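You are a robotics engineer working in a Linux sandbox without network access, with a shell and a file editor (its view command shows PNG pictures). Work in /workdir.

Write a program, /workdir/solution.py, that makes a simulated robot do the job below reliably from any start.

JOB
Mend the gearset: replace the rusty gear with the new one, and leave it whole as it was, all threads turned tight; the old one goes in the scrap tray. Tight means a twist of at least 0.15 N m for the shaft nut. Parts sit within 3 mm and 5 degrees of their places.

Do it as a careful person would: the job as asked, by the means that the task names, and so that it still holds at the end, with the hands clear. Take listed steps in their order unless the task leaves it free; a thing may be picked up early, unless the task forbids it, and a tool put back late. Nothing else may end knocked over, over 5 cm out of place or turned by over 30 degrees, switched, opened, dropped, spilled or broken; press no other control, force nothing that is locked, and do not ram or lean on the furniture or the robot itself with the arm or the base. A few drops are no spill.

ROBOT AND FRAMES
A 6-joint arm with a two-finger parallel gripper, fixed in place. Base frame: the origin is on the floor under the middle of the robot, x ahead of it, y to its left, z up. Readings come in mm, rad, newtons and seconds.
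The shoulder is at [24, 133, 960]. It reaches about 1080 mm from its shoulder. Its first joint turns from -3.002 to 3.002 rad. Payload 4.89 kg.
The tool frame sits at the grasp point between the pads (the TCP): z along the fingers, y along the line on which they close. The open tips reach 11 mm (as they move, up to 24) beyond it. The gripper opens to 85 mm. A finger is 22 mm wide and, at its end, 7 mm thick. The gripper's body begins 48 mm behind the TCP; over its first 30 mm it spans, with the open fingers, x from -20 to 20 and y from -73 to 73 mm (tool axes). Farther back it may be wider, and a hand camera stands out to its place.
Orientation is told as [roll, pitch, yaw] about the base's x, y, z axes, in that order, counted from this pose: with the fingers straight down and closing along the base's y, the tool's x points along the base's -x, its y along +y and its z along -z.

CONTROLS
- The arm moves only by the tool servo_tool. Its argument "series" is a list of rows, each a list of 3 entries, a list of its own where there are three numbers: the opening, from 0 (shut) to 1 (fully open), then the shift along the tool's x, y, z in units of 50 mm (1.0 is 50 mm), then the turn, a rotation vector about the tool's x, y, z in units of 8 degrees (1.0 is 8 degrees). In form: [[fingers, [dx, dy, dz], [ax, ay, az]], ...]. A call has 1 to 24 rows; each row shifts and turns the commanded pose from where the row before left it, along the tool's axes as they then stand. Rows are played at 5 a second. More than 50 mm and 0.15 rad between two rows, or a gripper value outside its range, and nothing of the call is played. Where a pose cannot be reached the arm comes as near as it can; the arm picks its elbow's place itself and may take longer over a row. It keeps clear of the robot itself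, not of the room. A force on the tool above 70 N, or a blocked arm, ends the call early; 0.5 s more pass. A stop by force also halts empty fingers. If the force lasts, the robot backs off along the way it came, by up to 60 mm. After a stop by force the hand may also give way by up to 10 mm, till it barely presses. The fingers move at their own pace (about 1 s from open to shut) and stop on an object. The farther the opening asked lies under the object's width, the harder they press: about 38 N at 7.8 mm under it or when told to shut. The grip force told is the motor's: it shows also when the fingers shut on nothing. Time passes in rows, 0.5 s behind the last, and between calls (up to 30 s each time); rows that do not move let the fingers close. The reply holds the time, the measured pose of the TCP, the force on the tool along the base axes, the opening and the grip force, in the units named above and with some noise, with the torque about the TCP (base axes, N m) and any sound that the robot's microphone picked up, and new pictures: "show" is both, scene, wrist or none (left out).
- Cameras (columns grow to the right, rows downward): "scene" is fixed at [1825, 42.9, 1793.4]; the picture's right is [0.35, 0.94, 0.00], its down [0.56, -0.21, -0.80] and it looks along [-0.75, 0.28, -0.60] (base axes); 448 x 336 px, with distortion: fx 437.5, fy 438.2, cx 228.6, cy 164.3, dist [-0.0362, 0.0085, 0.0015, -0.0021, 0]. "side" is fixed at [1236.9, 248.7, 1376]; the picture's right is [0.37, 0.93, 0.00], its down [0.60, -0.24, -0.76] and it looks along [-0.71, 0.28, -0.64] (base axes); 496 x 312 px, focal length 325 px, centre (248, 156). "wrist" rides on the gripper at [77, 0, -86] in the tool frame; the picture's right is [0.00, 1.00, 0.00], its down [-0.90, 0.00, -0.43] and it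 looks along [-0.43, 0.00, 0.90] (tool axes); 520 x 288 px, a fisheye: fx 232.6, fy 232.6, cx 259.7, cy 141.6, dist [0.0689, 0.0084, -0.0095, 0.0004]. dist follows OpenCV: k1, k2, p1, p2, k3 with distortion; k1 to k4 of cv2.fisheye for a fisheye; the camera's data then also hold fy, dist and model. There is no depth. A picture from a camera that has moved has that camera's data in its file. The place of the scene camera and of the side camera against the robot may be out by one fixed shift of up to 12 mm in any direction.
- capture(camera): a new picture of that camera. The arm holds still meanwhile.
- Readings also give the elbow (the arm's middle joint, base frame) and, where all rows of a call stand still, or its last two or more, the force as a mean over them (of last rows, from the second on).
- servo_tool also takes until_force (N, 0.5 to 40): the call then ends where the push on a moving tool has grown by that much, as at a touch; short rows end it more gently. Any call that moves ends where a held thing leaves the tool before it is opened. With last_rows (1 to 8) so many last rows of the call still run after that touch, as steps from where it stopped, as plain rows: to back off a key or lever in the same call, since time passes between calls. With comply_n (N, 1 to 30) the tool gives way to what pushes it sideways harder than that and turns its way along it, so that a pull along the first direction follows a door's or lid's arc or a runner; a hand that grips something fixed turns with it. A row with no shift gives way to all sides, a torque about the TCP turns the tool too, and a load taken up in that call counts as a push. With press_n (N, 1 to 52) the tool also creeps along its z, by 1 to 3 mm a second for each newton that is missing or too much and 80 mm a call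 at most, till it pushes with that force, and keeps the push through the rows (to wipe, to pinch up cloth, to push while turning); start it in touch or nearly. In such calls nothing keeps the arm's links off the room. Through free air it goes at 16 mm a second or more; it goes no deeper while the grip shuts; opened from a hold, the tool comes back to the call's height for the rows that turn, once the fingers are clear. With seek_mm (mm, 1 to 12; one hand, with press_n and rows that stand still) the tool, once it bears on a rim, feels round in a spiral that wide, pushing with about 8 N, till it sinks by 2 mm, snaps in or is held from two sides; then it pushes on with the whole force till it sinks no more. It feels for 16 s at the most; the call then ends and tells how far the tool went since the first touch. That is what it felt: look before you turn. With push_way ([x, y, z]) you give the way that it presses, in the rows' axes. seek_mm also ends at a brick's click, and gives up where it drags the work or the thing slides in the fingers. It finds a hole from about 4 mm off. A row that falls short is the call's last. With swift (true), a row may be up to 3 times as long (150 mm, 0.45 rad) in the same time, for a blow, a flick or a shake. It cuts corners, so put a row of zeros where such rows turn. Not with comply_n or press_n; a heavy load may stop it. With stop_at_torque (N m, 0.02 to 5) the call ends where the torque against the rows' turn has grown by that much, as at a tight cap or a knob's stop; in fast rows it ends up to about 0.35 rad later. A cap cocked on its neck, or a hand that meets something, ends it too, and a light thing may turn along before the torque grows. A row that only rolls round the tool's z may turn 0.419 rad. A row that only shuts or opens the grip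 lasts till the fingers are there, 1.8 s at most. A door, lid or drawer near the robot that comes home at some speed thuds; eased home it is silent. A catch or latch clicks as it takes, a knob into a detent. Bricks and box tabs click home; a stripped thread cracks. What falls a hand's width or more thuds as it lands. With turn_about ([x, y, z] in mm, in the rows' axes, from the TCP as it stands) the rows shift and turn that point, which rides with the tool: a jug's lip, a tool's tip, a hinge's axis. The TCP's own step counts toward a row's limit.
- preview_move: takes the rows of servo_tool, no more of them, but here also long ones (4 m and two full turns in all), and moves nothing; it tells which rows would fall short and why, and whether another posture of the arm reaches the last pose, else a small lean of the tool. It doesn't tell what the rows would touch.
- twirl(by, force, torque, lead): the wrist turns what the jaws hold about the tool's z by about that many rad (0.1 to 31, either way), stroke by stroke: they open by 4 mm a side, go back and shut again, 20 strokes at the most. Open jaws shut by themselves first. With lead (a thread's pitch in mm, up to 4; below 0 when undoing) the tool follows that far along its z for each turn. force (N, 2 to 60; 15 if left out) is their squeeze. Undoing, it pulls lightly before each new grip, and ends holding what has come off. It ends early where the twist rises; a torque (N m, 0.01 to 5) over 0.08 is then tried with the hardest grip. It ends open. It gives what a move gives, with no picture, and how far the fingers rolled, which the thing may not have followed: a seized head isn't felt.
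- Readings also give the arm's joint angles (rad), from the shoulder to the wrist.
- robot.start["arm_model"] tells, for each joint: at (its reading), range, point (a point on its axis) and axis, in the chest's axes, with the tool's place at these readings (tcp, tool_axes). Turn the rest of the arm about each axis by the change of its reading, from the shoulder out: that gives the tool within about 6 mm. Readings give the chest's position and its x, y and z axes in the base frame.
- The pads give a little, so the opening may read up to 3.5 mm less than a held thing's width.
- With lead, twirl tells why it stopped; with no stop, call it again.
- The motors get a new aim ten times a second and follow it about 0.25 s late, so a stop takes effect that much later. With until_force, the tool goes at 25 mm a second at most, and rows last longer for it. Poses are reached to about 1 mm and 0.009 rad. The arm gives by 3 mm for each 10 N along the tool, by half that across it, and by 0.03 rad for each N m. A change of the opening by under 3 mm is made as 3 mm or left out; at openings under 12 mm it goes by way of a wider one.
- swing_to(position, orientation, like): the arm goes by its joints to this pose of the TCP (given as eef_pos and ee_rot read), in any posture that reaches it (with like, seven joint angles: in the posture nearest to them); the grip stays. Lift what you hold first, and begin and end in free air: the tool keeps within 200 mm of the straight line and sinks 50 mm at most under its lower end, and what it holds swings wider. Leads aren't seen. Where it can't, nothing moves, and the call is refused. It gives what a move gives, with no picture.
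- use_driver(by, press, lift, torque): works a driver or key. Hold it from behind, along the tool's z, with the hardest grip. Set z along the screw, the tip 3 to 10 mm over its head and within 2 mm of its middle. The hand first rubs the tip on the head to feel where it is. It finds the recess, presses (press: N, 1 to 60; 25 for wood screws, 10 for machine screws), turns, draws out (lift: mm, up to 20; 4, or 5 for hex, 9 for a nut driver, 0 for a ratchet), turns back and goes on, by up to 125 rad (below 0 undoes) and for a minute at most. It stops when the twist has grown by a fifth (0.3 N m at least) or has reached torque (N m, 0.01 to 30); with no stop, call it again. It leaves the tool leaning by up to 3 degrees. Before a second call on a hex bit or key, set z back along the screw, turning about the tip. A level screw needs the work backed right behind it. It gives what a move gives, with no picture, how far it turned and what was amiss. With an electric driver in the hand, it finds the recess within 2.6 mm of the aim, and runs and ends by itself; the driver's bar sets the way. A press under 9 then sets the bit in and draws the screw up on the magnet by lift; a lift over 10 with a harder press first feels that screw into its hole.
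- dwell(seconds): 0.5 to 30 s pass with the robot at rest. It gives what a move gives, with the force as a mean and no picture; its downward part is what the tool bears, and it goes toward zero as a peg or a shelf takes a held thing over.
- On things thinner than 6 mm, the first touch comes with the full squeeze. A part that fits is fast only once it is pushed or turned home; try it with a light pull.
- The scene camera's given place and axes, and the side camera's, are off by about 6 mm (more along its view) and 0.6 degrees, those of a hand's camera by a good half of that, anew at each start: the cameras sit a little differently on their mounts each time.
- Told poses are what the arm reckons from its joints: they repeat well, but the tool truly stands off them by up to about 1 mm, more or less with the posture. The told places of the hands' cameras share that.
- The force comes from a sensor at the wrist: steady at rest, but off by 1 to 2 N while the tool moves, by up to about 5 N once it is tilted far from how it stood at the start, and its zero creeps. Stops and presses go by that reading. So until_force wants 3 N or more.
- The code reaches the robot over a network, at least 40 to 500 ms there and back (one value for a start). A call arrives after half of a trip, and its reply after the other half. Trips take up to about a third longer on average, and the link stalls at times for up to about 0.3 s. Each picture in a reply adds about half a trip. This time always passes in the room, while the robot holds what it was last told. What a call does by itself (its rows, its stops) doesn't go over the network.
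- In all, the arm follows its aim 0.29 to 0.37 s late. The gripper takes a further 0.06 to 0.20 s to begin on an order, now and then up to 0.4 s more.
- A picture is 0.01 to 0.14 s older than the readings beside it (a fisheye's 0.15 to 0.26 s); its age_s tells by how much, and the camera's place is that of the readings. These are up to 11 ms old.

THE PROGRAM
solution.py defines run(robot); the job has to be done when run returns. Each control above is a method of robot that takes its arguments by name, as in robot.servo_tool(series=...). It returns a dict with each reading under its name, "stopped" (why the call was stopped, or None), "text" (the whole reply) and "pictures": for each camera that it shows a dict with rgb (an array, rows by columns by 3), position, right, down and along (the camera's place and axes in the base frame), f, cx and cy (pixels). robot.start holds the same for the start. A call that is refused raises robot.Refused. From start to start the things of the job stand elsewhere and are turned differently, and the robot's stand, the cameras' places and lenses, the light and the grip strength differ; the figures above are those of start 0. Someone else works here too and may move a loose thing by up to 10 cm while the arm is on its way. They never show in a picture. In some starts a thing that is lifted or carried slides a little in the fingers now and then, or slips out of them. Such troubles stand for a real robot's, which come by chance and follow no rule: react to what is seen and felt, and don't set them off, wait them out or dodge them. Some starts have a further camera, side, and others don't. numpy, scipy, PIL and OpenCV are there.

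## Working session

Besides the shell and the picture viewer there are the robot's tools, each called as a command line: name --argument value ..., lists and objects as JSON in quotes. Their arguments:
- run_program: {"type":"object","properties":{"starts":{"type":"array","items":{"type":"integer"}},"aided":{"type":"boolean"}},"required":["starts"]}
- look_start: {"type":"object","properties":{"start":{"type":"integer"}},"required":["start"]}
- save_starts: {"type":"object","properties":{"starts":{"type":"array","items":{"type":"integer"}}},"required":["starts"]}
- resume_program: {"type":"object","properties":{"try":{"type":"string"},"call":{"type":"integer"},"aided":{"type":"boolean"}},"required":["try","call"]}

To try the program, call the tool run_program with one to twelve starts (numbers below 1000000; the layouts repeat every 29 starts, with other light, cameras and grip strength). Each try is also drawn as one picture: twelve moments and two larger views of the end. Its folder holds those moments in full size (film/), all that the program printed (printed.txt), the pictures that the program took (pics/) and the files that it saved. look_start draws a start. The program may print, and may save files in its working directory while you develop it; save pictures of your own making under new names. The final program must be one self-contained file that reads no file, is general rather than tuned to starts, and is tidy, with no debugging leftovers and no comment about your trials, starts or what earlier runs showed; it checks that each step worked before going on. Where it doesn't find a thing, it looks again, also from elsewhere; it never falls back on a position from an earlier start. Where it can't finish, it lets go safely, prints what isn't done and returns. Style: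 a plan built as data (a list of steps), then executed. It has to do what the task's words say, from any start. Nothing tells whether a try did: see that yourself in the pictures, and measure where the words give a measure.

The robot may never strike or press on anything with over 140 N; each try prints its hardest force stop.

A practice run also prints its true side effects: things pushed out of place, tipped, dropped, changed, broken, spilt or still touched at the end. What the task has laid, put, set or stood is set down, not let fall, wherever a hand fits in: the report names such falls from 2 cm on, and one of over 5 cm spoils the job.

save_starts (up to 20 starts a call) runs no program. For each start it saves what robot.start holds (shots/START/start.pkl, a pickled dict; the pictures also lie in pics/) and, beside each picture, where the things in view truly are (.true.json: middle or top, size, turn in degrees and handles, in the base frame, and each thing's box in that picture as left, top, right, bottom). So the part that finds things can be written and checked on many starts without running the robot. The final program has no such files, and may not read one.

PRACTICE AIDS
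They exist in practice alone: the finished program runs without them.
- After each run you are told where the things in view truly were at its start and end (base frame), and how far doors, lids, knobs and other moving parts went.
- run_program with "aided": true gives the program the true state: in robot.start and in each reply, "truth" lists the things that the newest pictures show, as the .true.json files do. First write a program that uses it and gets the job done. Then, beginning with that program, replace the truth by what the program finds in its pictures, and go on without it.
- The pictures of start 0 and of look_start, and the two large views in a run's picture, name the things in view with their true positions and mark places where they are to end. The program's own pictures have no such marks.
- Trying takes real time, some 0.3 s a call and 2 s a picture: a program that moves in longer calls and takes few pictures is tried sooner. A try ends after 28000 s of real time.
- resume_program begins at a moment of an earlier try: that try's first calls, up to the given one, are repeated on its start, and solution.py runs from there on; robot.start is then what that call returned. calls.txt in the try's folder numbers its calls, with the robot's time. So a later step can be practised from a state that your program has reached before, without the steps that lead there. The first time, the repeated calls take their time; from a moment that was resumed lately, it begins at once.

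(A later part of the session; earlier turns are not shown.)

run_program --starts '[58,59,60,61,62,63,64,65,66,67,68,86]' --aided true

```text
start 58: the program ran to its end; ended at 1400 s after 591 calls; force stops 0; side effects: none; picture: runs/018_start58/film.png
truly, at the start (base frame, mm): small silver gear middle [565.0, 490.0, 753.0], turned 0.0 degrees; new gear middle [301.0, 440.0, 728.0], turned 82.0 degrees; brass synchro ring middle [515.0, 490.0, 767.0], turned 0.0 degrees; large black gear middle [565.0, 490.0, 781.0], turned 0.0 degrees; small black gear middle [515.0, 490.0, 781.0], turned 0.0 degrees; ball bearing middle [515.0, 490.0, 795.0], turned 0.0 degrees; ball bearing middle [565.0, 490.0, 795.0], turned 0.0 degrees; bridge plate middle [540.0, 490.0, 805.0], turned 0.0 degrees; shaft nut middle [515.0, 490.0, 816.0], turned 0.0 degrees; shaft nut middle [565.0, 490.0, 816.0], turned 0.0 degrees; rusty gear middle [515.0, 490.0, 753.0], turned 0.0 degrees; scrap top [833.0, 472.0, 724.0], turned -38.0 degrees
truly, at the end (base frame, mm): 
  seen 59 new gear [-238.  -49.    9.] 0 0 q0.31
Trouble: dropped bridge plate.
  seen 143 bridge plate [-33. -98.  16.] 90 92 q0.44
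Trouble: the fingers did not get hold of the bridge plate.
  seen 174 bridge plate [-33. -98.  16.] 90 90 q0.42
  seen 199 bridge plate [170. -89.   5.] 180 0 q0.48
Trouble: dropped first bearing.
  seen 246 first bearing [ -60. -118.    7.] 0 0 q0.43
Trouble: the fingers did not get hold of the first bearing.
  seen 276 first bearing [-137.  -85.    7.] 0 0 q0.41
  seen 302 first bearing [ -66. -130.    7.] 0 0 q0.40
Trouble: dropped small black gear.
  WRONG 533 small black gear (array([-108.,    9.,    8.]), 0.26) true [-107.   12.   13.] 170
Stopped at 'put_on small black gear': lost small black gear

start 59: the program ran to its end; ended at 668 s after 184 calls; force stops 0; side effects: gc plate is still touched; picture: runs/018_start59/film.png
truly, at the start (base frame, mm): small silver gear middle [515.0, 440.0, 753.0], turned 0.0 degrees; new gear middle [165.0, 347.0, 728.0], turned -66.0 degrees; brass synchro ring middle [465.0, 440.0, 767.0], turned 0.0 degrees; large black gear middle [515.0, 440.0, 781.0], turned 0.0 degrees; small black gear middle [465.0, 440.0, 781.0], turned 0.0 degrees; ball bearing middle [465.0, 440.0, 795.0], turned 0.0 degrees; ball bearing middle [515.0, 440.0, 795.0], turned 0.0 degrees; bridge plate middle [490.0, 440.0, 805.0], turned 0.0 degrees; shaft nut middle [465.0, 440.0, 816.0], turned 0.0 degrees; shaft nut middle [515.0, 440.0, 816.0], turned 0.0 degrees; rusty gear middle [465.0, 440.0, 753.0], turned 0.0 degrees; scrap top [731.0, 449.0, 724.0], turned -8.0 degrees
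truly, at the end (base frame, mm): small silver gear middle [515.0, 440.0, 753.0], turned 0.0 degrees; new gear middle [165.0, 347.0, 728.0], turned -66.0 degrees; large black gear middle [515.0, 440.0, 781.0], turned 0.0 degrees; small black gear middle [465.0, 440.0, 781.0], turned 0.0 degrees; ball bearing middle [465.0, 440.0, 795.0], turned 0.0 degrees; ball bearing middle [515.0, 440.0, 795.0], turned 0.0 degrees; bridge plate middle [195.0, 437.0, 727.0], turned -179.0 degrees; shaft nut middle [491.0, 312.0, 726.0], turned 178.0 degrees; shaft nut middle [433.0, 330.0, 726.0], turned 179.0 degrees; rusty gear middle [465.0, 440.0, 753.0], turned 0.0 degrees; scrap top [731.0, 449.0, 724.0], turned -8.0 degrees; water pump pliers middle [61.0, 819.0, 728.0], turned -10.0 degrees; gearset leaflet middle [536.0, 701.0, 853.0], turned 17.0 degrees
  seen 61 new gear [-325.  -93.    8.] 0 0 q0.28
Trouble: dropped bridge plate.
  seen 149 bridge plate [ 73. -81.   4.] 180 0 q0.39
Stopped at 'lay_out bridge plate': the bridge plate finds no rest on the bench

start 60: the program ran to its end; ended at 407 s after 140 calls; force stops 0; side effects: gc nut0 on the floor; picture: runs/018_start60/film.png
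truly, at the start (base frame, mm): small silver gear middle [711.0, 53.0, 753.0], turned -45.0 degrees; new gear middle [630.0, 264.0, 728.0], turned 122.0 degrees; brass synchro ring middle [675.0, 88.0, 767.0], turned -45.0 degrees; large black gear middle [711.0, 53.0, 781.0], turned -45.0 degrees; small black gear middle [675.0, 88.0, 781.0], turned -45.0 degrees; ball bearing middle [675.0, 88.0, 795.0], turned -45.0 degrees; ball bearing middle [711.0, 53.0, 795.0], turned -45.0 degrees; bridge plate middle [693.0, 71.0, 805.0], turned -45.0 degrees; shaft nut middle [675.0, 88.0, 816.0], turned -45.0 degrees; shaft nut middle [711.0, 53.0, 816.0], turned -45.0 degrees; rusty gear middle [675.0, 88.0, 753.0], turned -45.0 degrees; scrap top [852.0, -33.0, 724.0], turned -35.0 degrees
truly, at the end (base frame, mm): 
  seen 61 new gear [-181.   92.    8.] 0 0 q0.32
Trouble: dropped first nut.
Stopped at 'lay_out first nut': lost first nut

start 61: the program ran to its end; ended at 848 s after 278 calls; force stops 0; side effects: none; picture: runs/018_start61/film.png
truly, at the start (base frame, mm): small silver gear middle [415.0, 540.0, 753.0], turned 0.0 degrees; new gear middle [261.0, 569.0, 728.0], turned 164.0 degrees; brass synchro ring middle [365.0, 540.0, 767.0], turned 0.0 degrees; large black gear middle [415.0, 540.0, 781.0], turned 0.0 degrees; small black gear middle [365.0, 540.0, 781.0], turned 0.0 degrees; ball bearing middle [365.0, 540.0, 795.0], turned 0.0 degrees; ball bearing middle [415.0, 540.0, 795.0], turned 0.0 degrees; bridge plate middle [390.0, 540.0, 805.0], turned 0.0 degrees; shaft nut middle [365.0, 540.0, 816.0], turned 0.0 degrees; shaft nut middle [415.0, 540.0, 816.0], turned 0.0 degrees; rusty gear middle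 [365.0, 540.0, 753.0], turned 0.0 degrees; scrap top [610.0, 552.0, 724.0], turned 13.0 degrees; scrap tray middle [610.0, 552.0, 735.0], turned 13.0 degrees
truly, at the end (base frame, mm): 
  seen 62 new gear [-130.   29.    7.] 0 0 q0.34
Trouble: dropped second nut.
  seen 126 second nut [ 50. -92.   5.] 0 0 q0.52
Trouble: dropped second nut.
  seen 162 second nut [  17. -186.    9.] 90 87 q0.49
Trouble: dropped second nut.
  seen 196 second nut [  24. -140.    5.] 0 0 q0.46
  seen 222 second nut [ -64. -114.    5.] 0 0 q0.51
Trouble: dropped bridge plate.
Stopped at 'lay_out bridge plate': lost bridge plate

start 62: the program ran to its end; ended at 1380 s after 645 calls; force stops 0; side effects: gc nut1 on the floor; picture: runs/018_start62/film.png
truly, at the start (base frame, mm): small silver gear middle [740.0, -215.0, 753.0], turned -90.0 degrees; new gear middle [766.0, 82.0, 728.0], turned 139.0 degrees; brass synchro ring middle [740.0, -165.0, 767.0], turned -90.0 degrees; large black gear middle [740.0, -215.0, 781.0], turned -90.0 degrees; small black gear middle [740.0, -165.0, 781.0], turned -90.0 degrees; ball bearing middle [740.0, -165.0, 795.0], turned -90.0 degrees; ball bearing middle [740.0, -215.0, 795.0], turned -90.0 degrees; bridge plate middle [740.0, -190.0, 805.0], turned -90.0 degrees; shaft nut middle [740.0, -165.0, 816.0], turned -90.0 degrees; shaft nut middle [740.0, -215.0, 816.0], turned -90.0 degrees; rusty gear middle [740.0, -165.0, 753.0], turned -90.0 degrees; scrap top [649.0, -438.0, 724.0], turned -97.0 degrees; scrap tray middle [649.0, -438.0, 735.0], turned -97.0 degrees
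truly, at the end (base frame, mm): small silver gear middle [740.0, -215.0, 753.0], turned -90.0 degrees; new gear middle [766.0, 82.0, 728.0], turned 139.0 degrees; brass synchro ring middle [740.0, -165.0, 767.0], turned -90.0 degrees; large black gear middle [740.0, -215.0, 781.0], turned -90.0 degrees; small black gear middle [740.0, -165.0, 781.0], turned -90.0 degrees; ball bearing middle [740.0, -165.0, 795.0], turned -90.0 degrees; ball bearing middle [740.0, -215.0, 795.0], turned -90.0 degrees; bridge plate middle [740.0, -190.0, 805.0], turned -90.0 degrees; shaft nut middle [609.0, -189.0, 726.0], turned 60.0 degrees; shaft nut middle [1148.0, -478.0, 10.0], turned 55.0 degrees; rusty gear middle [740.0, -165.0, 753.0], turned -90.0 degrees; scrap top [649.0, -438.0, 724.0], turned -97.0 degrees; scrap tray middle [649.0, -438.0, 735.0], turned -97.0 degrees; gearset leaflet middle [1048.0, -209.0, 853.0], turned -81.0 degrees
  seen 63 new gear [-273.   26.    8.] 0 0 q0.30
Trouble: dropped second nut.
  WRONG 160 second nut None true [ 287.  408. -710.] 103
Trouble: there is no pose to look from.
  WRONG 244 second nut None true [ 287.  408. -710.] 103
Trouble: there is no pose to look from.
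  WRONG 323 second nut None true [ 287.  408. -710.] 103
Trouble: there is no pose to look from.
  WRONG 402 second nut None true [ 287.  408. -710.] 103
Trouble: there is no pose to look from.
  WRONG 485 second nut None true [ 287.  408. -710.] 103
Trouble: there is no pose to look from.
  WRONG 565 second nut None true [ 287.  408. -710.] 103
Trouble: there is no pose to look from.
  WRONG 644 second nut None true [ 287.  408. -710.] 103
Trouble: there is no pose to look from.
Stopped at 'lay_out second nut': it went wrong too often

start 63: the program ran to its end; ended at 1753 s after 754 calls; force stops 0; side effects: none; picture: runs/018_start63/film.png
truly, at the start (base frame, mm): small silver gear middle [565.0, 640.0, 753.0], turned 0.0 degrees; new gear middle [310.0, 708.0, 728.0], turned 40.0 degrees; brass synchro ring middle [515.0, 640.0, 767.0], turned 0.0 degrees; large black gear middle [565.0, 640.0, 781.0], turned 0.0 degrees; small black gear middle [515.0, 640.0, 781.0], turned 0.0 degrees; ball bearing middle [515.0, 640.0, 795.0], turned 0.0 degrees; ball bearing middle [565.0, 640.0, 795.0], turned 0.0 degrees; bridge plate middle [540.0, 640.0, 805.0], turned 0.0 degrees; shaft nut middle [515.0, 640.0, 816.0], turned 0.0 degrees; shaft nut middle [565.0, 640.0, 816.0], turned 0.0 degrees; rusty gear middle [515.0, 640.0, 753.0], turned 0.0 degrees; scrap top [745.0, 618.0, 724.0], turned -32.0 degrees
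truly, at the end (base frame, mm): 
  seen 63 new gear [-230.   69.    8.] 0 0 q0.31
Trouble: dropped first nut.
  seen 106 first nut [ 12. -87.   6.] 0 0 q0.50
  seen 134 first nut [ -61. -131.    6.] 0 0 q0.49
Trouble: dropped second nut.
  seen 173 second nut [ 159. -129.   10.] 90 93 q0.42
  seen 199 second nut [-125. -103.    6.] 0 0 q0.49
  seen 302 second bearing [-207.  -42.    6.] 0 0 q0.41
Trouble: dropped small black gear.
  seen 344 small black gear [-97. -95.   9.] 178 0 q0.32
  seen 370 small black gear [-197. -129.    8.] 180 0 q0.30
Trouble: dropped rusty gear.
  seen 460 rusty gear [  15. -182.    8.] 0 0 q0.29
  seen 481 rusty gear [  15. -182.    8.] 0 0 q0.34
Trouble: the rusty gear left the fingers.
  seen 517 rusty gear [-147.  -79.    8.] 0 0 q0.31
  seen 538 rusty gear [-147.  -79.    8.] 0 0 q0.32
  seen 566 rusty gear [-322.   13.    8.] 0 0 q0.32
Trouble: dropped small black gear.
  seen 700 small black gear [-157.  -51.    8.] 180 0 q0.33
Trouble: the small black gear left the fingers.
Stopped at 'put_on small black gear': lost small black gear

start 64: the program ran to its end; ended at 2652 s after 1054 calls; force stops 0; side effects: none; picture: runs/018_start64/film.png
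truly, at the start (base frame, mm): small silver gear middle [565.0, 540.0, 753.0], turned 0.0 degrees; new gear middle [308.0, 589.0, 728.0], turned -92.0 degrees; brass synchro ring middle [515.0, 540.0, 767.0], turned 0.0 degrees; large black gear middle [565.0, 540.0, 781.0], turned 0.0 degrees; small black gear middle [515.0, 540.0, 781.0], turned 0.0 degrees; ball bearing middle [515.0, 540.0, 795.0], turned 0.0 degrees; ball bearing middle [565.0, 540.0, 795.0], turned 0.0 degrees; bridge plate middle [540.0, 540.0, 805.0], turned 0.0 degrees; shaft nut middle [515.0, 540.0, 816.0], turned 0.0 degrees; shaft nut middle [565.0, 540.0, 816.0], turned 0.0 degrees; rusty gear middle [515.0, 540.0, 753.0], turned 0.0 degrees; scrap top [808.0, 433.0, 724.0], turned -17.0 degrees
truly, at the end (base frame, mm): small silver gear middle [565.0, 540.0, 753.0], turned 0.0 degrees; new gear middle [515.0, 540.0, 753.0], turned -86.0 degrees; brass synchro ring middle [515.0, 540.0, 767.0], turned 45.0 degrees; large black gear middle [565.0, 540.0, 781.0], turned 124.0 degrees; small black gear middle [515.0, 540.0, 781.0], turned 168.0 degrees; ball bearing middle [515.0, 540.0, 795.0], turned -112.0 degrees; ball bearing middle [565.0, 540.0, 795.0], turned 89.0 degrees; bridge plate middle [539.0, 540.0, 805.0], turned 0.0 degrees; shaft nut middle [515.0, 540.0, 816.0], turned -144.0 degrees; shaft nut middle [565.0, 540.0, 816.0], turned -32.0 degrees; rusty gear middle [808.0, 435.0, 732.0], turned 72.0 degrees; scrap top [808.0, 433.0, 724.0], turned -17.0 degrees; gearset leaflet middle [562.0, 736.0, 853.0], turned 0.0 degrees; scrap tray middle [808.0, 433.0, 735.0], turned -17.0 degrees
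  seen 58 new gear [-231.   50.   10.] 0 0 q0.29
Trouble: dropped second nut.
  POSTURE 124 second nut [-47. -72.  11.] 160 180 q0.35
  seen 149 second nut [-165. -129.    8.] 180 180 q0.51
  seen 177 second nut [-230. -103.   12.] 103 106 q0.47
  seen 205 second nut [-302. -127.    8.] 0 0 q0.51
Trouble: dropped bridge plate.
  WRONG 244 bridge plate (array([-30., -97.,  -1.]), 0.42) true [-30. -97.   7.] 0
  WRONG 283 bridge plate (array([  90., -115.,    1.]), 0.45) true [  91. -114.    7.] 0
Trouble: dropped first bearing.
  seen 365 first bearing [-40. -76.  20.] 90 90 q0.25
  WRONG 390 first bearing (array([-140., -116.,    3.]), 0.38) true [-139. -114.    8.] 0
Trouble: dropped second bearing.
  seen 449 second bearing [ -55. -107.    8.] 0 0 q0.37
  WRONG 474 second bearing (array([-214., -129.,    2.]), 0.38) true [-213. -128.    8.] 0
Trouble: dropped small black gear.
Trouble: dropped small black gear.
  WRONG 540 small black gear (array([ -59., -106.,    4.]), 0.29) true [ -58. -106.   10.] 0
  seen 578 small black gear [-154.  -29.   10.] 0 0 q0.28
Trouble: dropped synchro ring.
  seen 642 synchro ring [ -52. -100.    8.] 0 0 q0.46
  seen 668 synchro ring [166.   8.   8.] 0 0 q0.38
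Trouble: dropped large black gear.
  WRONG 784 large black gear (array([-159.,  -30.,   20.]), 0.29) true [-159.  -28.   26.] 0
  WRONG 821 large black gear (array([-355.,  -59.,    4.]), 0.34) true [-354.  -58.   10.] 0
  seen 1011 first nut [   5. -136.    8.] 0 0 q0.47
The gearset is mended.

start 65: the program ran to its end; ended at 805 s after 282 calls; force stops 0; side effects: none; picture: runs/018_start65/film.png
truly, at the start (base frame, mm): small silver gear middle [565.0, 490.0, 753.0], turned 0.0 degrees; new gear middle [316.0, 636.0, 728.0], turned -170.0 degrees; brass synchro ring middle [515.0, 490.0, 767.0], turned 0.0 degrees; large black gear middle [565.0, 490.0, 781.0], turned 0.0 degrees; small black gear middle [515.0, 490.0, 781.0], turned 0.0 degrees; ball bearing middle [515.0, 490.0, 795.0], turned 0.0 degrees; ball bearing middle [565.0, 490.0, 795.0], turned 0.0 degrees; bridge plate middle [540.0, 490.0, 805.0], turned 0.0 degrees; shaft nut middle [515.0, 490.0, 816.0], turned 0.0 degrees; shaft nut middle [565.0, 490.0, 816.0], turned 0.0 degrees; rusty gear middle [515.0, 490.0, 753.0], turned 0.0 degrees; scrap top [813.0, 417.0, 724.0], turned 8.0 degrees
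truly, at the end (base frame, mm): 
  seen 60 new gear [-223.  147.    8.] 0 0 q0.31
Trouble: dropped first nut.
  seen 102 first nut [ -44. -101.   10.] 103 104 q0.41
  seen 130 first nut [-111. -117.    6.] 0 0 q0.50
Trouble: dropped second nut.
  seen 173 second nut [  27. -161.   10.] 90 83 q0.45
  seen 198 second nut [  88. -136.    6.] 0 0 q0.48
Trouble: dropped bridge plate.
  seen 235 bridge plate [ 25. -81.   7.] 171 0 q0.37
Stopped at 'lay_out bridge plate': lost bridge plate

start 66: the program ran to its end; ended at 870 s after 335 calls; force stops 0; side effects: none; picture: runs/018_start66/film.png
truly, at the start (base frame, mm): small silver gear middle [640.0, -18.0, 753.0], turned -45.0 degrees; new gear middle [401.0, 106.0, 728.0], turned 50.0 degrees; brass synchro ring middle [605.0, 18.0, 767.0], turned -45.0 degrees; large black gear middle [640.0, -18.0, 781.0], turned -45.0 degrees; small black gear middle [605.0, 18.0, 781.0], turned -45.0 degrees; ball bearing middle [605.0, 18.0, 795.0], turned -45.0 degrees; ball bearing middle [640.0, -18.0, 795.0], turned -45.0 degrees; bridge plate middle [622.0, 0.0, 805.0], turned -45.0 degrees; shaft nut middle [605.0, 18.0, 816.0], turned -45.0 degrees; shaft nut middle [640.0, -18.0, 816.0], turned -45.0 degrees; rusty gear middle [605.0, 18.0, 753.0], turned -45.0 degrees; scrap top [717.0, -228.0, 724.0], turned -66.0 degrees; gearset leaflet middle [806.0, 202.0, 853.0], turned -35.0 degrees
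truly, at the end (base frame, mm): small silver gear middle [640.0, -18.0, 753.0], turned -45.0 degrees; new gear middle [401.0, 106.0, 728.0], turned 50.0 degrees; brass synchro ring middle [605.0, 18.0, 767.0], turned -45.0 degrees; large black gear middle [640.0, -18.0, 781.0], turned -45.0 degrees; small black gear middle [605.0, 18.0, 781.0], turned -45.0 degrees; ball bearing middle [605.0, 18.0, 795.0], turned -45.0 degrees; ball bearing middle [640.0, -18.0, 795.0], turned -45.0 degrees; bridge plate middle [622.0, 0.0, 805.0], turned -45.0 degrees; shaft nut middle [532.0, -90.0, 726.0], turned 134.0 degrees; shaft nut middle [730.0, -134.0, 730.0], turned 3.0 degrees; rusty gear middle [605.0, 18.0, 753.0], turned -45.0 degrees; scrap top [717.0, -226.0, 724.0], turned -66.0 degrees; scrap tray middle [717.0, -226.0, 735.0], turned -66.0 degrees; gearset leaflet middle [806.0, 202.0, 853.0], turned -35.0 degrees
  seen 59 new gear [-231.  -82.    8.] 0 0 q0.30
Trouble: dropped second nut.
  seen 122 second nut [171. -18.  10.] 103 104 q0.46
Trouble: the fingers did not get hold of the second nut.
  seen 150 second nut [171. -18.  10.] 103 103 q0.48
Trouble: the fingers did not get hold of the second nut.
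  seen 178 second nut [171. -18.  10.] 103 104 q0.47
Trouble: the fingers did not get hold of the second nut.
  seen 206 second nut [171. -18.  10.] 103 104 q0.49
Trouble: the fingers did not get hold of the second nut.
  seen 234 second nut [171. -18.  10.] 103 104 q0.49
Trouble: the fingers did not get hold of the second nut.
  seen 281 second nut [171. -18.  10.] 103 104 q0.45
Trouble: the fingers did not get hold of the second nut.
  seen 329 second nut [171. -18.  10.] 103 103 q0.48
Trouble: the fingers did not get hold of the second nut.
Stopped at 'lay_out second nut': it went wrong too often

start 67: the program ran to its end; ended at 397 s after 154 calls; force stops 0; side effects: none; picture: runs/018_start67/film.png
truly, at the start (base frame, mm): small silver gear middle [465.0, 490.0, 753.0], turned 0.0 degrees; new gear middle [224.0, 399.0, 728.0], turned 136.0 degrees; brass synchro ring middle [415.0, 490.0, 767.0], turned 0.0 degrees; large black gear middle [465.0, 490.0, 781.0], turned 0.0 degrees; small black gear middle [415.0, 490.0, 781.0], turned 0.0 degrees; ball bearing middle [415.0, 490.0, 795.0], turned 0.0 degrees; ball bearing middle [465.0, 490.0, 795.0], turned 0.0 degrees; bridge plate middle [440.0, 490.0, 805.0], turned 0.0 degrees; shaft nut middle [415.0, 490.0, 816.0], turned 0.0 degrees; shaft nut middle [465.0, 490.0, 816.0], turned 0.0 degrees; rusty gear middle [415.0, 490.0, 753.0], turned 0.0 degrees; scrap top [607.0, 398.0, 724.0], turned 30.0 degrees; scrap tray middle [607.0, 398.0, 735.0], turned 30.0 degrees; gearset leaflet middle [433.0, 712.0, 853.0], turned -6.0 degrees
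truly, at the end (base frame, mm): 
  seen 60 new gear [-216.  -91.    9.] 0 0 q0.29
Trouble: dropped first nut.
  seen 105 first nut [  -3. -110.    7.] 180 180 q0.45
Trouble: the fingers did not get hold of the first nut.
Stopped at 'lay_out first nut': lost first nut

start 68: the program ran to its end; ended at 1430 s after 731 calls; force stops 0; side effects: gc worn on the floor; gc worn was dropped, not set down; picture: runs/018_start68/film.png
truly, at the start (base frame, mm): small silver gear middle [515.0, 490.0, 753.0], turned 0.0 degrees; new gear middle [284.0, 628.0, 728.0], turned -16.0 degrees; brass synchro ring middle [465.0, 490.0, 767.0], turned 0.0 degrees; large black gear middle [515.0, 490.0, 781.0], turned 0.0 degrees; small black gear middle [465.0, 490.0, 781.0], turned 0.0 degrees; ball bearing middle [465.0, 490.0, 795.0], turned 0.0 degrees; ball bearing middle [515.0, 490.0, 795.0], turned 0.0 degrees; bridge plate middle [490.0, 490.0, 805.0], turned 0.0 degrees; shaft nut middle [465.0, 490.0, 816.0], turned 0.0 degrees; shaft nut middle [515.0, 490.0, 816.0], turned 0.0 degrees; rusty gear middle [465.0, 490.0, 753.0], turned 0.0 degrees; scrap top [766.0, 403.0, 724.0], turned -7.0 degrees; scrap tray middle [766.0, 403.0, 735.0], turned -7.0 degrees
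truly, at the end (base frame, mm): small silver gear middle [515.0, 490.0, 753.0], turned 0.0 degrees; new gear middle [284.0, 628.0, 728.0], turned -16.0 degrees; gear spacer middle [515.0, 490.0, 767.0], turned -3.0 degrees; brass synchro ring middle [180.0, 362.0, 726.0], turned -13.0 degrees; large black gear middle [230.0, 442.0, 728.0], turned 0.0 degrees; small black gear middle [334.0, 462.0, 728.0], turned 3.0 degrees; ball bearing middle [351.0, 382.0, 726.0], turned 3.0 degrees; ball bearing middle [274.0, 362.0, 726.0], turned 0.0 degrees; bridge plate middle [576.0, 372.0, 725.0], turned 0.0 degrees; shaft nut middle [525.0, 295.0, 726.0], turned -111.0 degrees; shaft nut middle [419.0, 370.0, 726.0], turned -88.0 degrees; rusty gear middle [317.0, -74.0, 8.0], turned -131.0 degrees; scrap top [766.0, 403.0, 724.0], turned -7.0 degrees; gearset leaflet middle [609.0, 707.0, 853.0], turned 12.0 degrees; scrap tray middle [766.0, 403.0, 735.0], turned -7.0 degrees
  seen 63 new gear [-206.  138.    8.] 0 0 q0.31
Trouble: dropped second nut.
  seen 132 second nut [  26. -131.   10.] 90 90 q0.40
  seen 158 second nut [ -71. -120.    6.] 0 0 q0.50
Trouble: the first bearing left the fingers.
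Trouble: dropped small black gear.
Trouble: the synchro ring left the fingers.
Trouble: the synchro ring left the fingers.
Trouble: dropped synchro ring.
  seen 367 synchro ring [164.  21.   6.] 0 0 q0.53
  seen 394 synchro ring [-310. -128.    6.] 0 0 q0.54
Trouble: dropped rusty gear.
Trouble: there is no pose to look from.
  WRONG 506 rusty gear None true [-173. -564. -712.] 0
Trouble: there is no pose to look from.
  WRONG 555 rusty gear None true [-173. -564. -712.] 0
Trouble: there is no pose to look from.
  WRONG 599 rusty gear None true [-173. -564. -712.] 0
Trouble: there is no pose to look from.
Trouble: there is no pose to look from.
Trouble: there is no pose to look from.
  WRONG 730 rusty gear None true [-173. -564. -712.] 0
Trouble: there is no pose to look from.
Stopped at 'scrap rusty gear': it went wrong too often

start 86: the program ran to its end; ended at 2137 s after 764 calls; force stops 0; side effects: none; picture: runs/018_start86/film.png
truly, at the start (base frame, mm): small silver gear middle [615.0, 590.0, 753.0], turned 0.0 degrees; new gear middle [593.0, 687.0, 728.0], turned 2.0 degrees; brass synchro ring middle [565.0, 590.0, 767.0], turned 0.0 degrees; large black gear middle [615.0, 590.0, 781.0], turned 0.0 degrees; small black gear middle [565.0, 590.0, 781.0], turned 0.0 degrees; ball bearing middle [565.0, 590.0, 795.0], turned 0.0 degrees; ball bearing middle [615.0, 590.0, 795.0], turned 0.0 degrees; bridge plate middle [590.0, 590.0, 805.0], turned 0.0 degrees; shaft nut middle [565.0, 590.0, 816.0], turned 0.0 degrees; shaft nut middle [615.0, 590.0, 816.0], turned 0.0 degrees; rusty gear middle [565.0, 590.0, 753.0], turned 0.0 degrees; scrap top [843.0, 503.0, 724.0], turned 7.0 degrees
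truly, at the end (base frame, mm): small silver gear middle [615.0, 590.0, 753.0], turned 0.0 degrees; new gear middle [565.0, 590.0, 753.0], turned -149.0 degrees; brass synchro ring middle [565.0, 590.0, 767.0], turned 31.0 degrees; large black gear middle [615.0, 590.0, 781.0], turned -65.0 degrees; small black gear middle [565.0, 590.0, 781.0], turned -56.0 degrees; ball bearing middle [565.0, 590.0, 795.0], turned 78.0 degrees; ball bearing middle [615.0, 590.0, 795.0], turned 0.0 degrees; bridge plate middle [590.0, 591.0, 805.0], turned 0.0 degrees; shaft nut middle [565.0, 590.0, 816.0], turned -20.0 degrees; shaft nut middle [615.0, 590.0, 816.0], turned -151.0 degrees; rusty gear middle [847.0, 507.0, 732.0], turned 96.0 degrees; scrap top [843.0, 503.0, 724.0], turned 7.0 degrees; scrap tray middle [843.0, 503.0, 735.0], turned 7.0 degrees
  seen 62 new gear [ 2. 97.  8.] 0 0 q0.31
Trouble: dropped first nut.
  seen 103 first nut [ -34. -195.    6.] 0 0 q0.47
  seen 129 first nut [  -0. -130.    6.] 0 0 q0.51
Trouble: dropped bridge plate.
  seen 192 bridge plate [ 21. -88.   5.] 0 0 q0.50
  seen 218 bridge plate [ -92. -132.    5.] 0 0 q0.54
Trouble: dropped first bearing.
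  seen 266 first bearing [-133.  -40.    6.] 0 0 q0.42
  seen 291 first bearing [-190. -104.    6.] 0 0 q0.41
Trouble: dropped large black gear.
  seen 377 large black gear [-222.  -25.    8.] 0 0 q0.30
  seen 403 large black gear [-323.  -44.    8.] 0 0 q0.30
Trouble: dropped new gear.
  seen 492 new gear [ 65. 103.   8.] 0 0 q0.32
  seen 519 new gear [-382. -130.    8.] 0 0 q0.32
The gearset is mended.
```

```bash
cd /workdir/dev; for s in 58:470 61:222 63:690 65:225 67:70 59:140; do echo "== ${s%:*}"; python3 lg.py 018_start${s%:*} | awk -v a=${s#*:} '$1>=a' | grep -v located | cut -c1-150; done
```

```text
== 58
473 t1207 top name=synchro ring short=0.09
474 t1209 step action=put_on name=large black gear
477 t1212 glance name=large black gear place=[-304.  -128.9    0. ] seen=[-303.5 -128.5    8. ] tilt0 q0.31
478 t1212 grasp name=large black gear pose=[-303.5 -128.5   22.6] yaw1 lean[-0.  0.] width=55.00
491 t1245 short name=large black gear short=-0.80
496 t1255 top name=large black gear short=-0.01
497 t1257 step action=put_on name=small black gear
500 t1260 glance name=small black gear place=[-156.4    5.1    0. ] seen=[-157.1    6.3    8. ] tilt0 q0.39
501 t1260 grasp name=small black gear pose=[-157.1    6.3   24.7] yaw-3 lean[0. 0.] width=43.00
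510 t1281 drop name=small black gear at=[-36.    0.5 142.1] lean=[-0.  0.]
511 t1283 trouble text=dropped small black gear name=small black gear
533 t1311 inspect name=small black gear place=[-108.   12.   16.] seen=[-107.9    9.2    8. ] tilt0 q0.26
545 t1329 inspect name=small black gear place=[-108.   10.   16.] seen=[-106.9   11.6    8. ] tilt0 q0.25
546 t1329 grasp name=small black gear pose=[-106.9   11.6   24.7] yaw30 lean[-0.  0.] width=43.00
557 t1356 down name=small black gear touched=True short=-0.74 pose=[-223.9  -63.9   24.7] yaw0 lean[-0.  0.]
571 t1378 inspect name=small black gear place=[-226.  -64.    8.] seen=[-224.1  -64.7    8. ] tilt0 q0.33
== 61
222 t756 inspect name=second nut place=[ -64.  -114.     6.5] seen=[ -63.7 -114.2    6.5] tilt0 q0.51
222 t756 step action=lay_out name=bridge plate
226 t764 grasp name=bridge plate pose=[  0.    0.  107.2] yaw0 lean[0. 0.] width=22.00
236 t786 drop name=bridge plate at=[ 39.7 -53.6 101.4] lean=[ 0. -0.]
237 t788 trouble text=dropped bridge plate name=bridge plate
259 t822 inspect name=bridge plate place=[ 32.  -84.    4.5] seen=[ 29.8 -93.9   4.5] tilt0 q0.50
== 63
700 t1664 inspect name=small black gear place=[-156.  -50.    8.] seen=[-156.   -48.8    8. ] tilt0 q0.33
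701 t1664 grasp name=small black gear pose=[-156.   -48.8   24.7] yaw-42 lean[0. 0.] width=43.00
710 t1686 trouble text=the small black gear left the fingers name=small black gear
732 t1721 inspect name=small black gear place=[-182. -136.    8.] seen=[-181.5 -136.9    8. ] tilt0 q0.32
== 65
235 t727 inspect name=bridge plate place=[ 26.  -72.    4.5] seen=[ 24.7 -81.3   4.5] tilt0 q0.37
236 t727 grasp name=bridge plate pose=[ 35.3 -83.5  27.8] yaw-12 lean[ 5. 24.] width=22.00
249 t761 down name=bridge plate touched=True short=-6.06 pose=[  -7.9 -151.8   50.4] yaw-6 lean[0. 0.]
262 t779 inspect name=bridge plate place=[  -4.  -148.     4.5] seen=[  -4.  -150.     4.5] tilt0 q0.49
== 67
78 t290 drop name=first nut at=[  -5.4 -101.2   80.4] lean=[-0.2 -0.1]
79 t292 trouble text=dropped first nut name=first nut
105 t328 inspect name=first nut place=[  -2.  -110.     6.5] seen=[  -3.4 -109.5    6.5] tilt180 q0.45
106 t328 grasp name=first nut pose=[  -9.6 -109.5   29.5] yaw0 lean[  0. -15.] width=19.60
112 t345 trouble text=the fingers did not get hold of the first nut name=first nut
135 t378 inspect name=first nut place=[ -92.  -148.     6.5] seen=[ -91.2 -148.3    6.5] tilt180 q0.46
== 59
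149 t583 inspect name=bridge plate place=[ 74.  -66.    4.5] seen=[ 74.2 -80.7   4.5] tilt0 q0.39
150 t583 grasp name=bridge plate pose=[ 80.4 -80.7  27.7] yaw180 lean[ 0. 15.] width=22.00
165 t625 down name=bridge plate touched=False short=-8.75 pose=[-142.7 -130.    43.6] yaw0 lean[-0.  0.]
172 t641 down name=bridge plate touched=False short=-9.05 pose=[ 177.3 -128.    43.6] yaw0 lean[-0.  0.]
179 t658 down name=bridge plate touched=False short=-9.35 pose=[-180.7  -34.    43.6] yaw0 lean[-0.  0.]
184 t668 down name=bridge plate touched=False short=-9.25 pose=[-296.7   -2.    43.6] yaw0 lean[-0.  0.]
```

```bash
cd /workdir/dev; for s in 58 59 60 61 62 63 64 65 66 67 68 86; do python3 lg.py 018_start$s | grep calib | sed 's/np.float64//g' | cut -c1-200; done; for s in 60 62 68; do python3 lg.py 018_start$s | grep " drop " | tail -1; done; python3 lg.py 018_start64 0 30 | cut -c1-200
```

```text
29 t39 calib frame=(array([539.3, 489.2, 718.8]), (0.001497174719967883)) mount=[-0.3  0.5 -0.7 -0.  -0.  -0. ] scatter=0.23 share=0.85 redness=[(0.4345044216939381), (0.002426461056789516)]
30 t40 calib frame=(array([490.5, 440.1, 719.8]), (-0.0004547390871353027)) mount=[-0.3  0.5 -2.5 -0.  -0.  -0. ] scatter=0.13 share=0.87 redness=[(0.41060699096747805), (0.00014796919588531767)]
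27 t45 calib frame=(array([692.8,  70.6, 719.6]), (-0.7866958006597787)) mount=[-1.3  3.5 -2.3 -0.  -0.  -0. ] scatter=0.20 share=0.85 redness=[(0.4189788039241518), (0.006284243693309171)]
30 t47 calib frame=(array([390.6, 539.6, 720.6]), (-0.0009665482990204271)) mount=[ 1.3  2.   2.8 -0.  -0.   0. ] scatter=0.22 share=0.80 redness=[(0.41634905125413624), (0.007516041863709688)]
28 t39 calib frame=(array([ 739.9, -190.6,  719.6]), (-1.5710229287861401)) mount=[-0.   0.4 -2.5  0.   0.  -0. ] scatter=0.20 share=0.84 redness=[(0.4082562050649098), (0.0011355967217241414)]
29 t43 calib frame=(array([539.7, 639.8, 719.7]), (0.0016524748385588607)) mount=[-2.2 -1.2 -4.6 -0.  -0.  -0. ] scatter=0.17 share=0.85 redness=[(0.432403673018728), (0.0028737520665994714)]
27 t38 calib frame=(array([538.8, 539.7, 718.5]), (0.0024057349196175332)) mount=[ 2.8 -2.4  0.1 -0.   0.   0. ] scatter=0.14 share=0.43 redness=[(0.41160895356110166), (0.004162638182086604)]
30 t42 calib frame=(array([539.6, 489.9, 719.5]), (0.0020711067453679406)) mount=[ 0.9 -0.3  4.9  0.  -0.  -0. ] scatter=0.14 share=0.84 redness=[(0.4155852496623993), (0.00275771865355117)]
28 t36 calib frame=(array([622.4,  -0.1, 719.8]), (-0.787885767935886)) mount=[ 4.4 -1.5 -1.6 -0.  -0.   0. ] scatter=0.16 share=0.88 redness=[(0.4140203573874065), (0.0034193120710759623)]
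27 t34 calib frame=(array([440. , 489.7, 719.5]), (0.00032395330705660804)) mount=[-4.1  1.7  7.3  0.   0.   0. ] scatter=0.18 share=0.86 redness=[(0.40810505407197134), (0.0015613570119187767)]
28 t36 calib frame=(array([490.1, 490.3, 720. ]), (0.0005717829259430891)) mount=[ 0.7  1.7 -8.  -0.  -0.  -0. ] scatter=0.14 share=0.82 redness=[(0.4154920833451407), (0.006623497465625405)]
29 t40 calib frame=(array([590.5, 589.5, 719.7]), (-0.0010100535507169377)) mount=[1.1 1.7 2.4 0.  0.  0. ] scatter=0.16 share=0.84 redness=[(0.40199823677539825), (0.008821604307740927)]
79 t318 drop name=first nut at=[-20.4 -26.7 159.6] lean=[ 0.  -0.4]
103 t529 drop name=second nut at=[ 52.2 -88.7  85.9] lean=[-0.1  0.4]
413 t1059 drop name=rusty gear at=[-13.4  -3.4 141.5] lean=[ 0. -0.]
0 start 0  t0 [-284.8 -145.8  347. ] [-0.1  0.1  0. ] F [0.1 0.2 0. ] op 85.1 0.1 
   # 0 t0 step action=survey name=None
1 servo 3  t1 [-284.6 -145.9  347.1] [-0.1  0.1  0. ] F [-0. -0.  0.] op 85.1 0.0 
2 servo 15  t6 [-24.4  12.7 321.7] [-0.1  0.1 89.9] F [-0.3 -0.2  0.1] op 85.1 0.0 
3 capture 
4 capture 
5 preview every row is in reach
6 servo 7  t10 [  9.   34.9 152.1] [ 0.1 -0.3 89.9] F [-0.  -0.1  0.2] op 85.1 0.1 
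7 capture 
8 preview every row is in reach
9 servo 5  t12 [ 88.8  34.3 152.2] [ 0.1  0.  89.6] F [-0.3 -0.2 -0.1] op 85.1 0.1 
10 capture 
11 preview every row is in reach
12 servo 7  t14 [-71.6  34.9 152.1] [ 0.2 -0.1 90. ] F [ 0.3 -0.1  0. ] op 85.1 0.1 
13 capture 
14 preview every row is in reach
15 servo 15  t19 [  5.6   2.8 152.3] [0.1 0.1 0.1] F [-0.2 -0.   0.1] op 85.1 0.1 
16 capture 
17 preview every row is in reach
18 servo 5  t21 [  5.2 -57.  152.5] [-0.2  0.2 -0. ] F [-0.1 -0.2  0.3] op 85.1 0.1 
19 capture 
20 preview every row is in reach
21 servo 15  t25 [  8.9 -29.1 152.4] [ -0.1  -0.1 -89.9] F [-0.1 -0.7  0.1] op 85.1 0.2 
22 capture 
23 servo 15  t30 [-24.5   0.2 145.5] [ 0.  -0.1 -0.1] F [ 0.1 -0.2  0.3] op 0.0 30.4 
24 servo 24 {'until_force': 4.0} t34 [-24.8   0.  127.2] [ 0.  -0.1 -0.1] F [-0.3 -0.3  1.1] op 0.0 30.0 stopped in row 16: the force on the tool changed by as much as was ask
25 servo 3  t35 [-24.8   0.  127.2] [ 0.  -0.1 -0.1] F [-0.2 -0.2  0.8] op 0.0 29.6 
26 servo 3  t37 [-24.6   0.  145.5] [ 0.  -0.1 -0.1] F [ 0.   0.1 -1. ] op 0.0 30.6 
27 servo 4  t38 [-24.7  -0.1 146.3] [ 0.  -0.1 -0.4] F [-0.1 -0.3 -0.2] op 0.0 31.2 
   # 27 t38 calib frame=(array([538.8, 539.7, 718.5]), np.float64(0.0024057349196175332)) mount=[ 2.8 -2.4  0.1 -0.   0.   0. ] scatter=0.14 share=0.43 redness=[np.float64(0.41160895356110166), np.flo
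28 preview every row is in reach
29 servo 15  t44 [  0.2 -92.2 319.3] [-0.1 -0.1 90.3] F [-0.2  0.  -0.3] op 85.1 0.1 
30 servo 4  t45 [ -0.2 -93.  319.8] [ 0.1  0.2 90. ] F [-0.1  0.   0. ] op 85.1 0.0 
```

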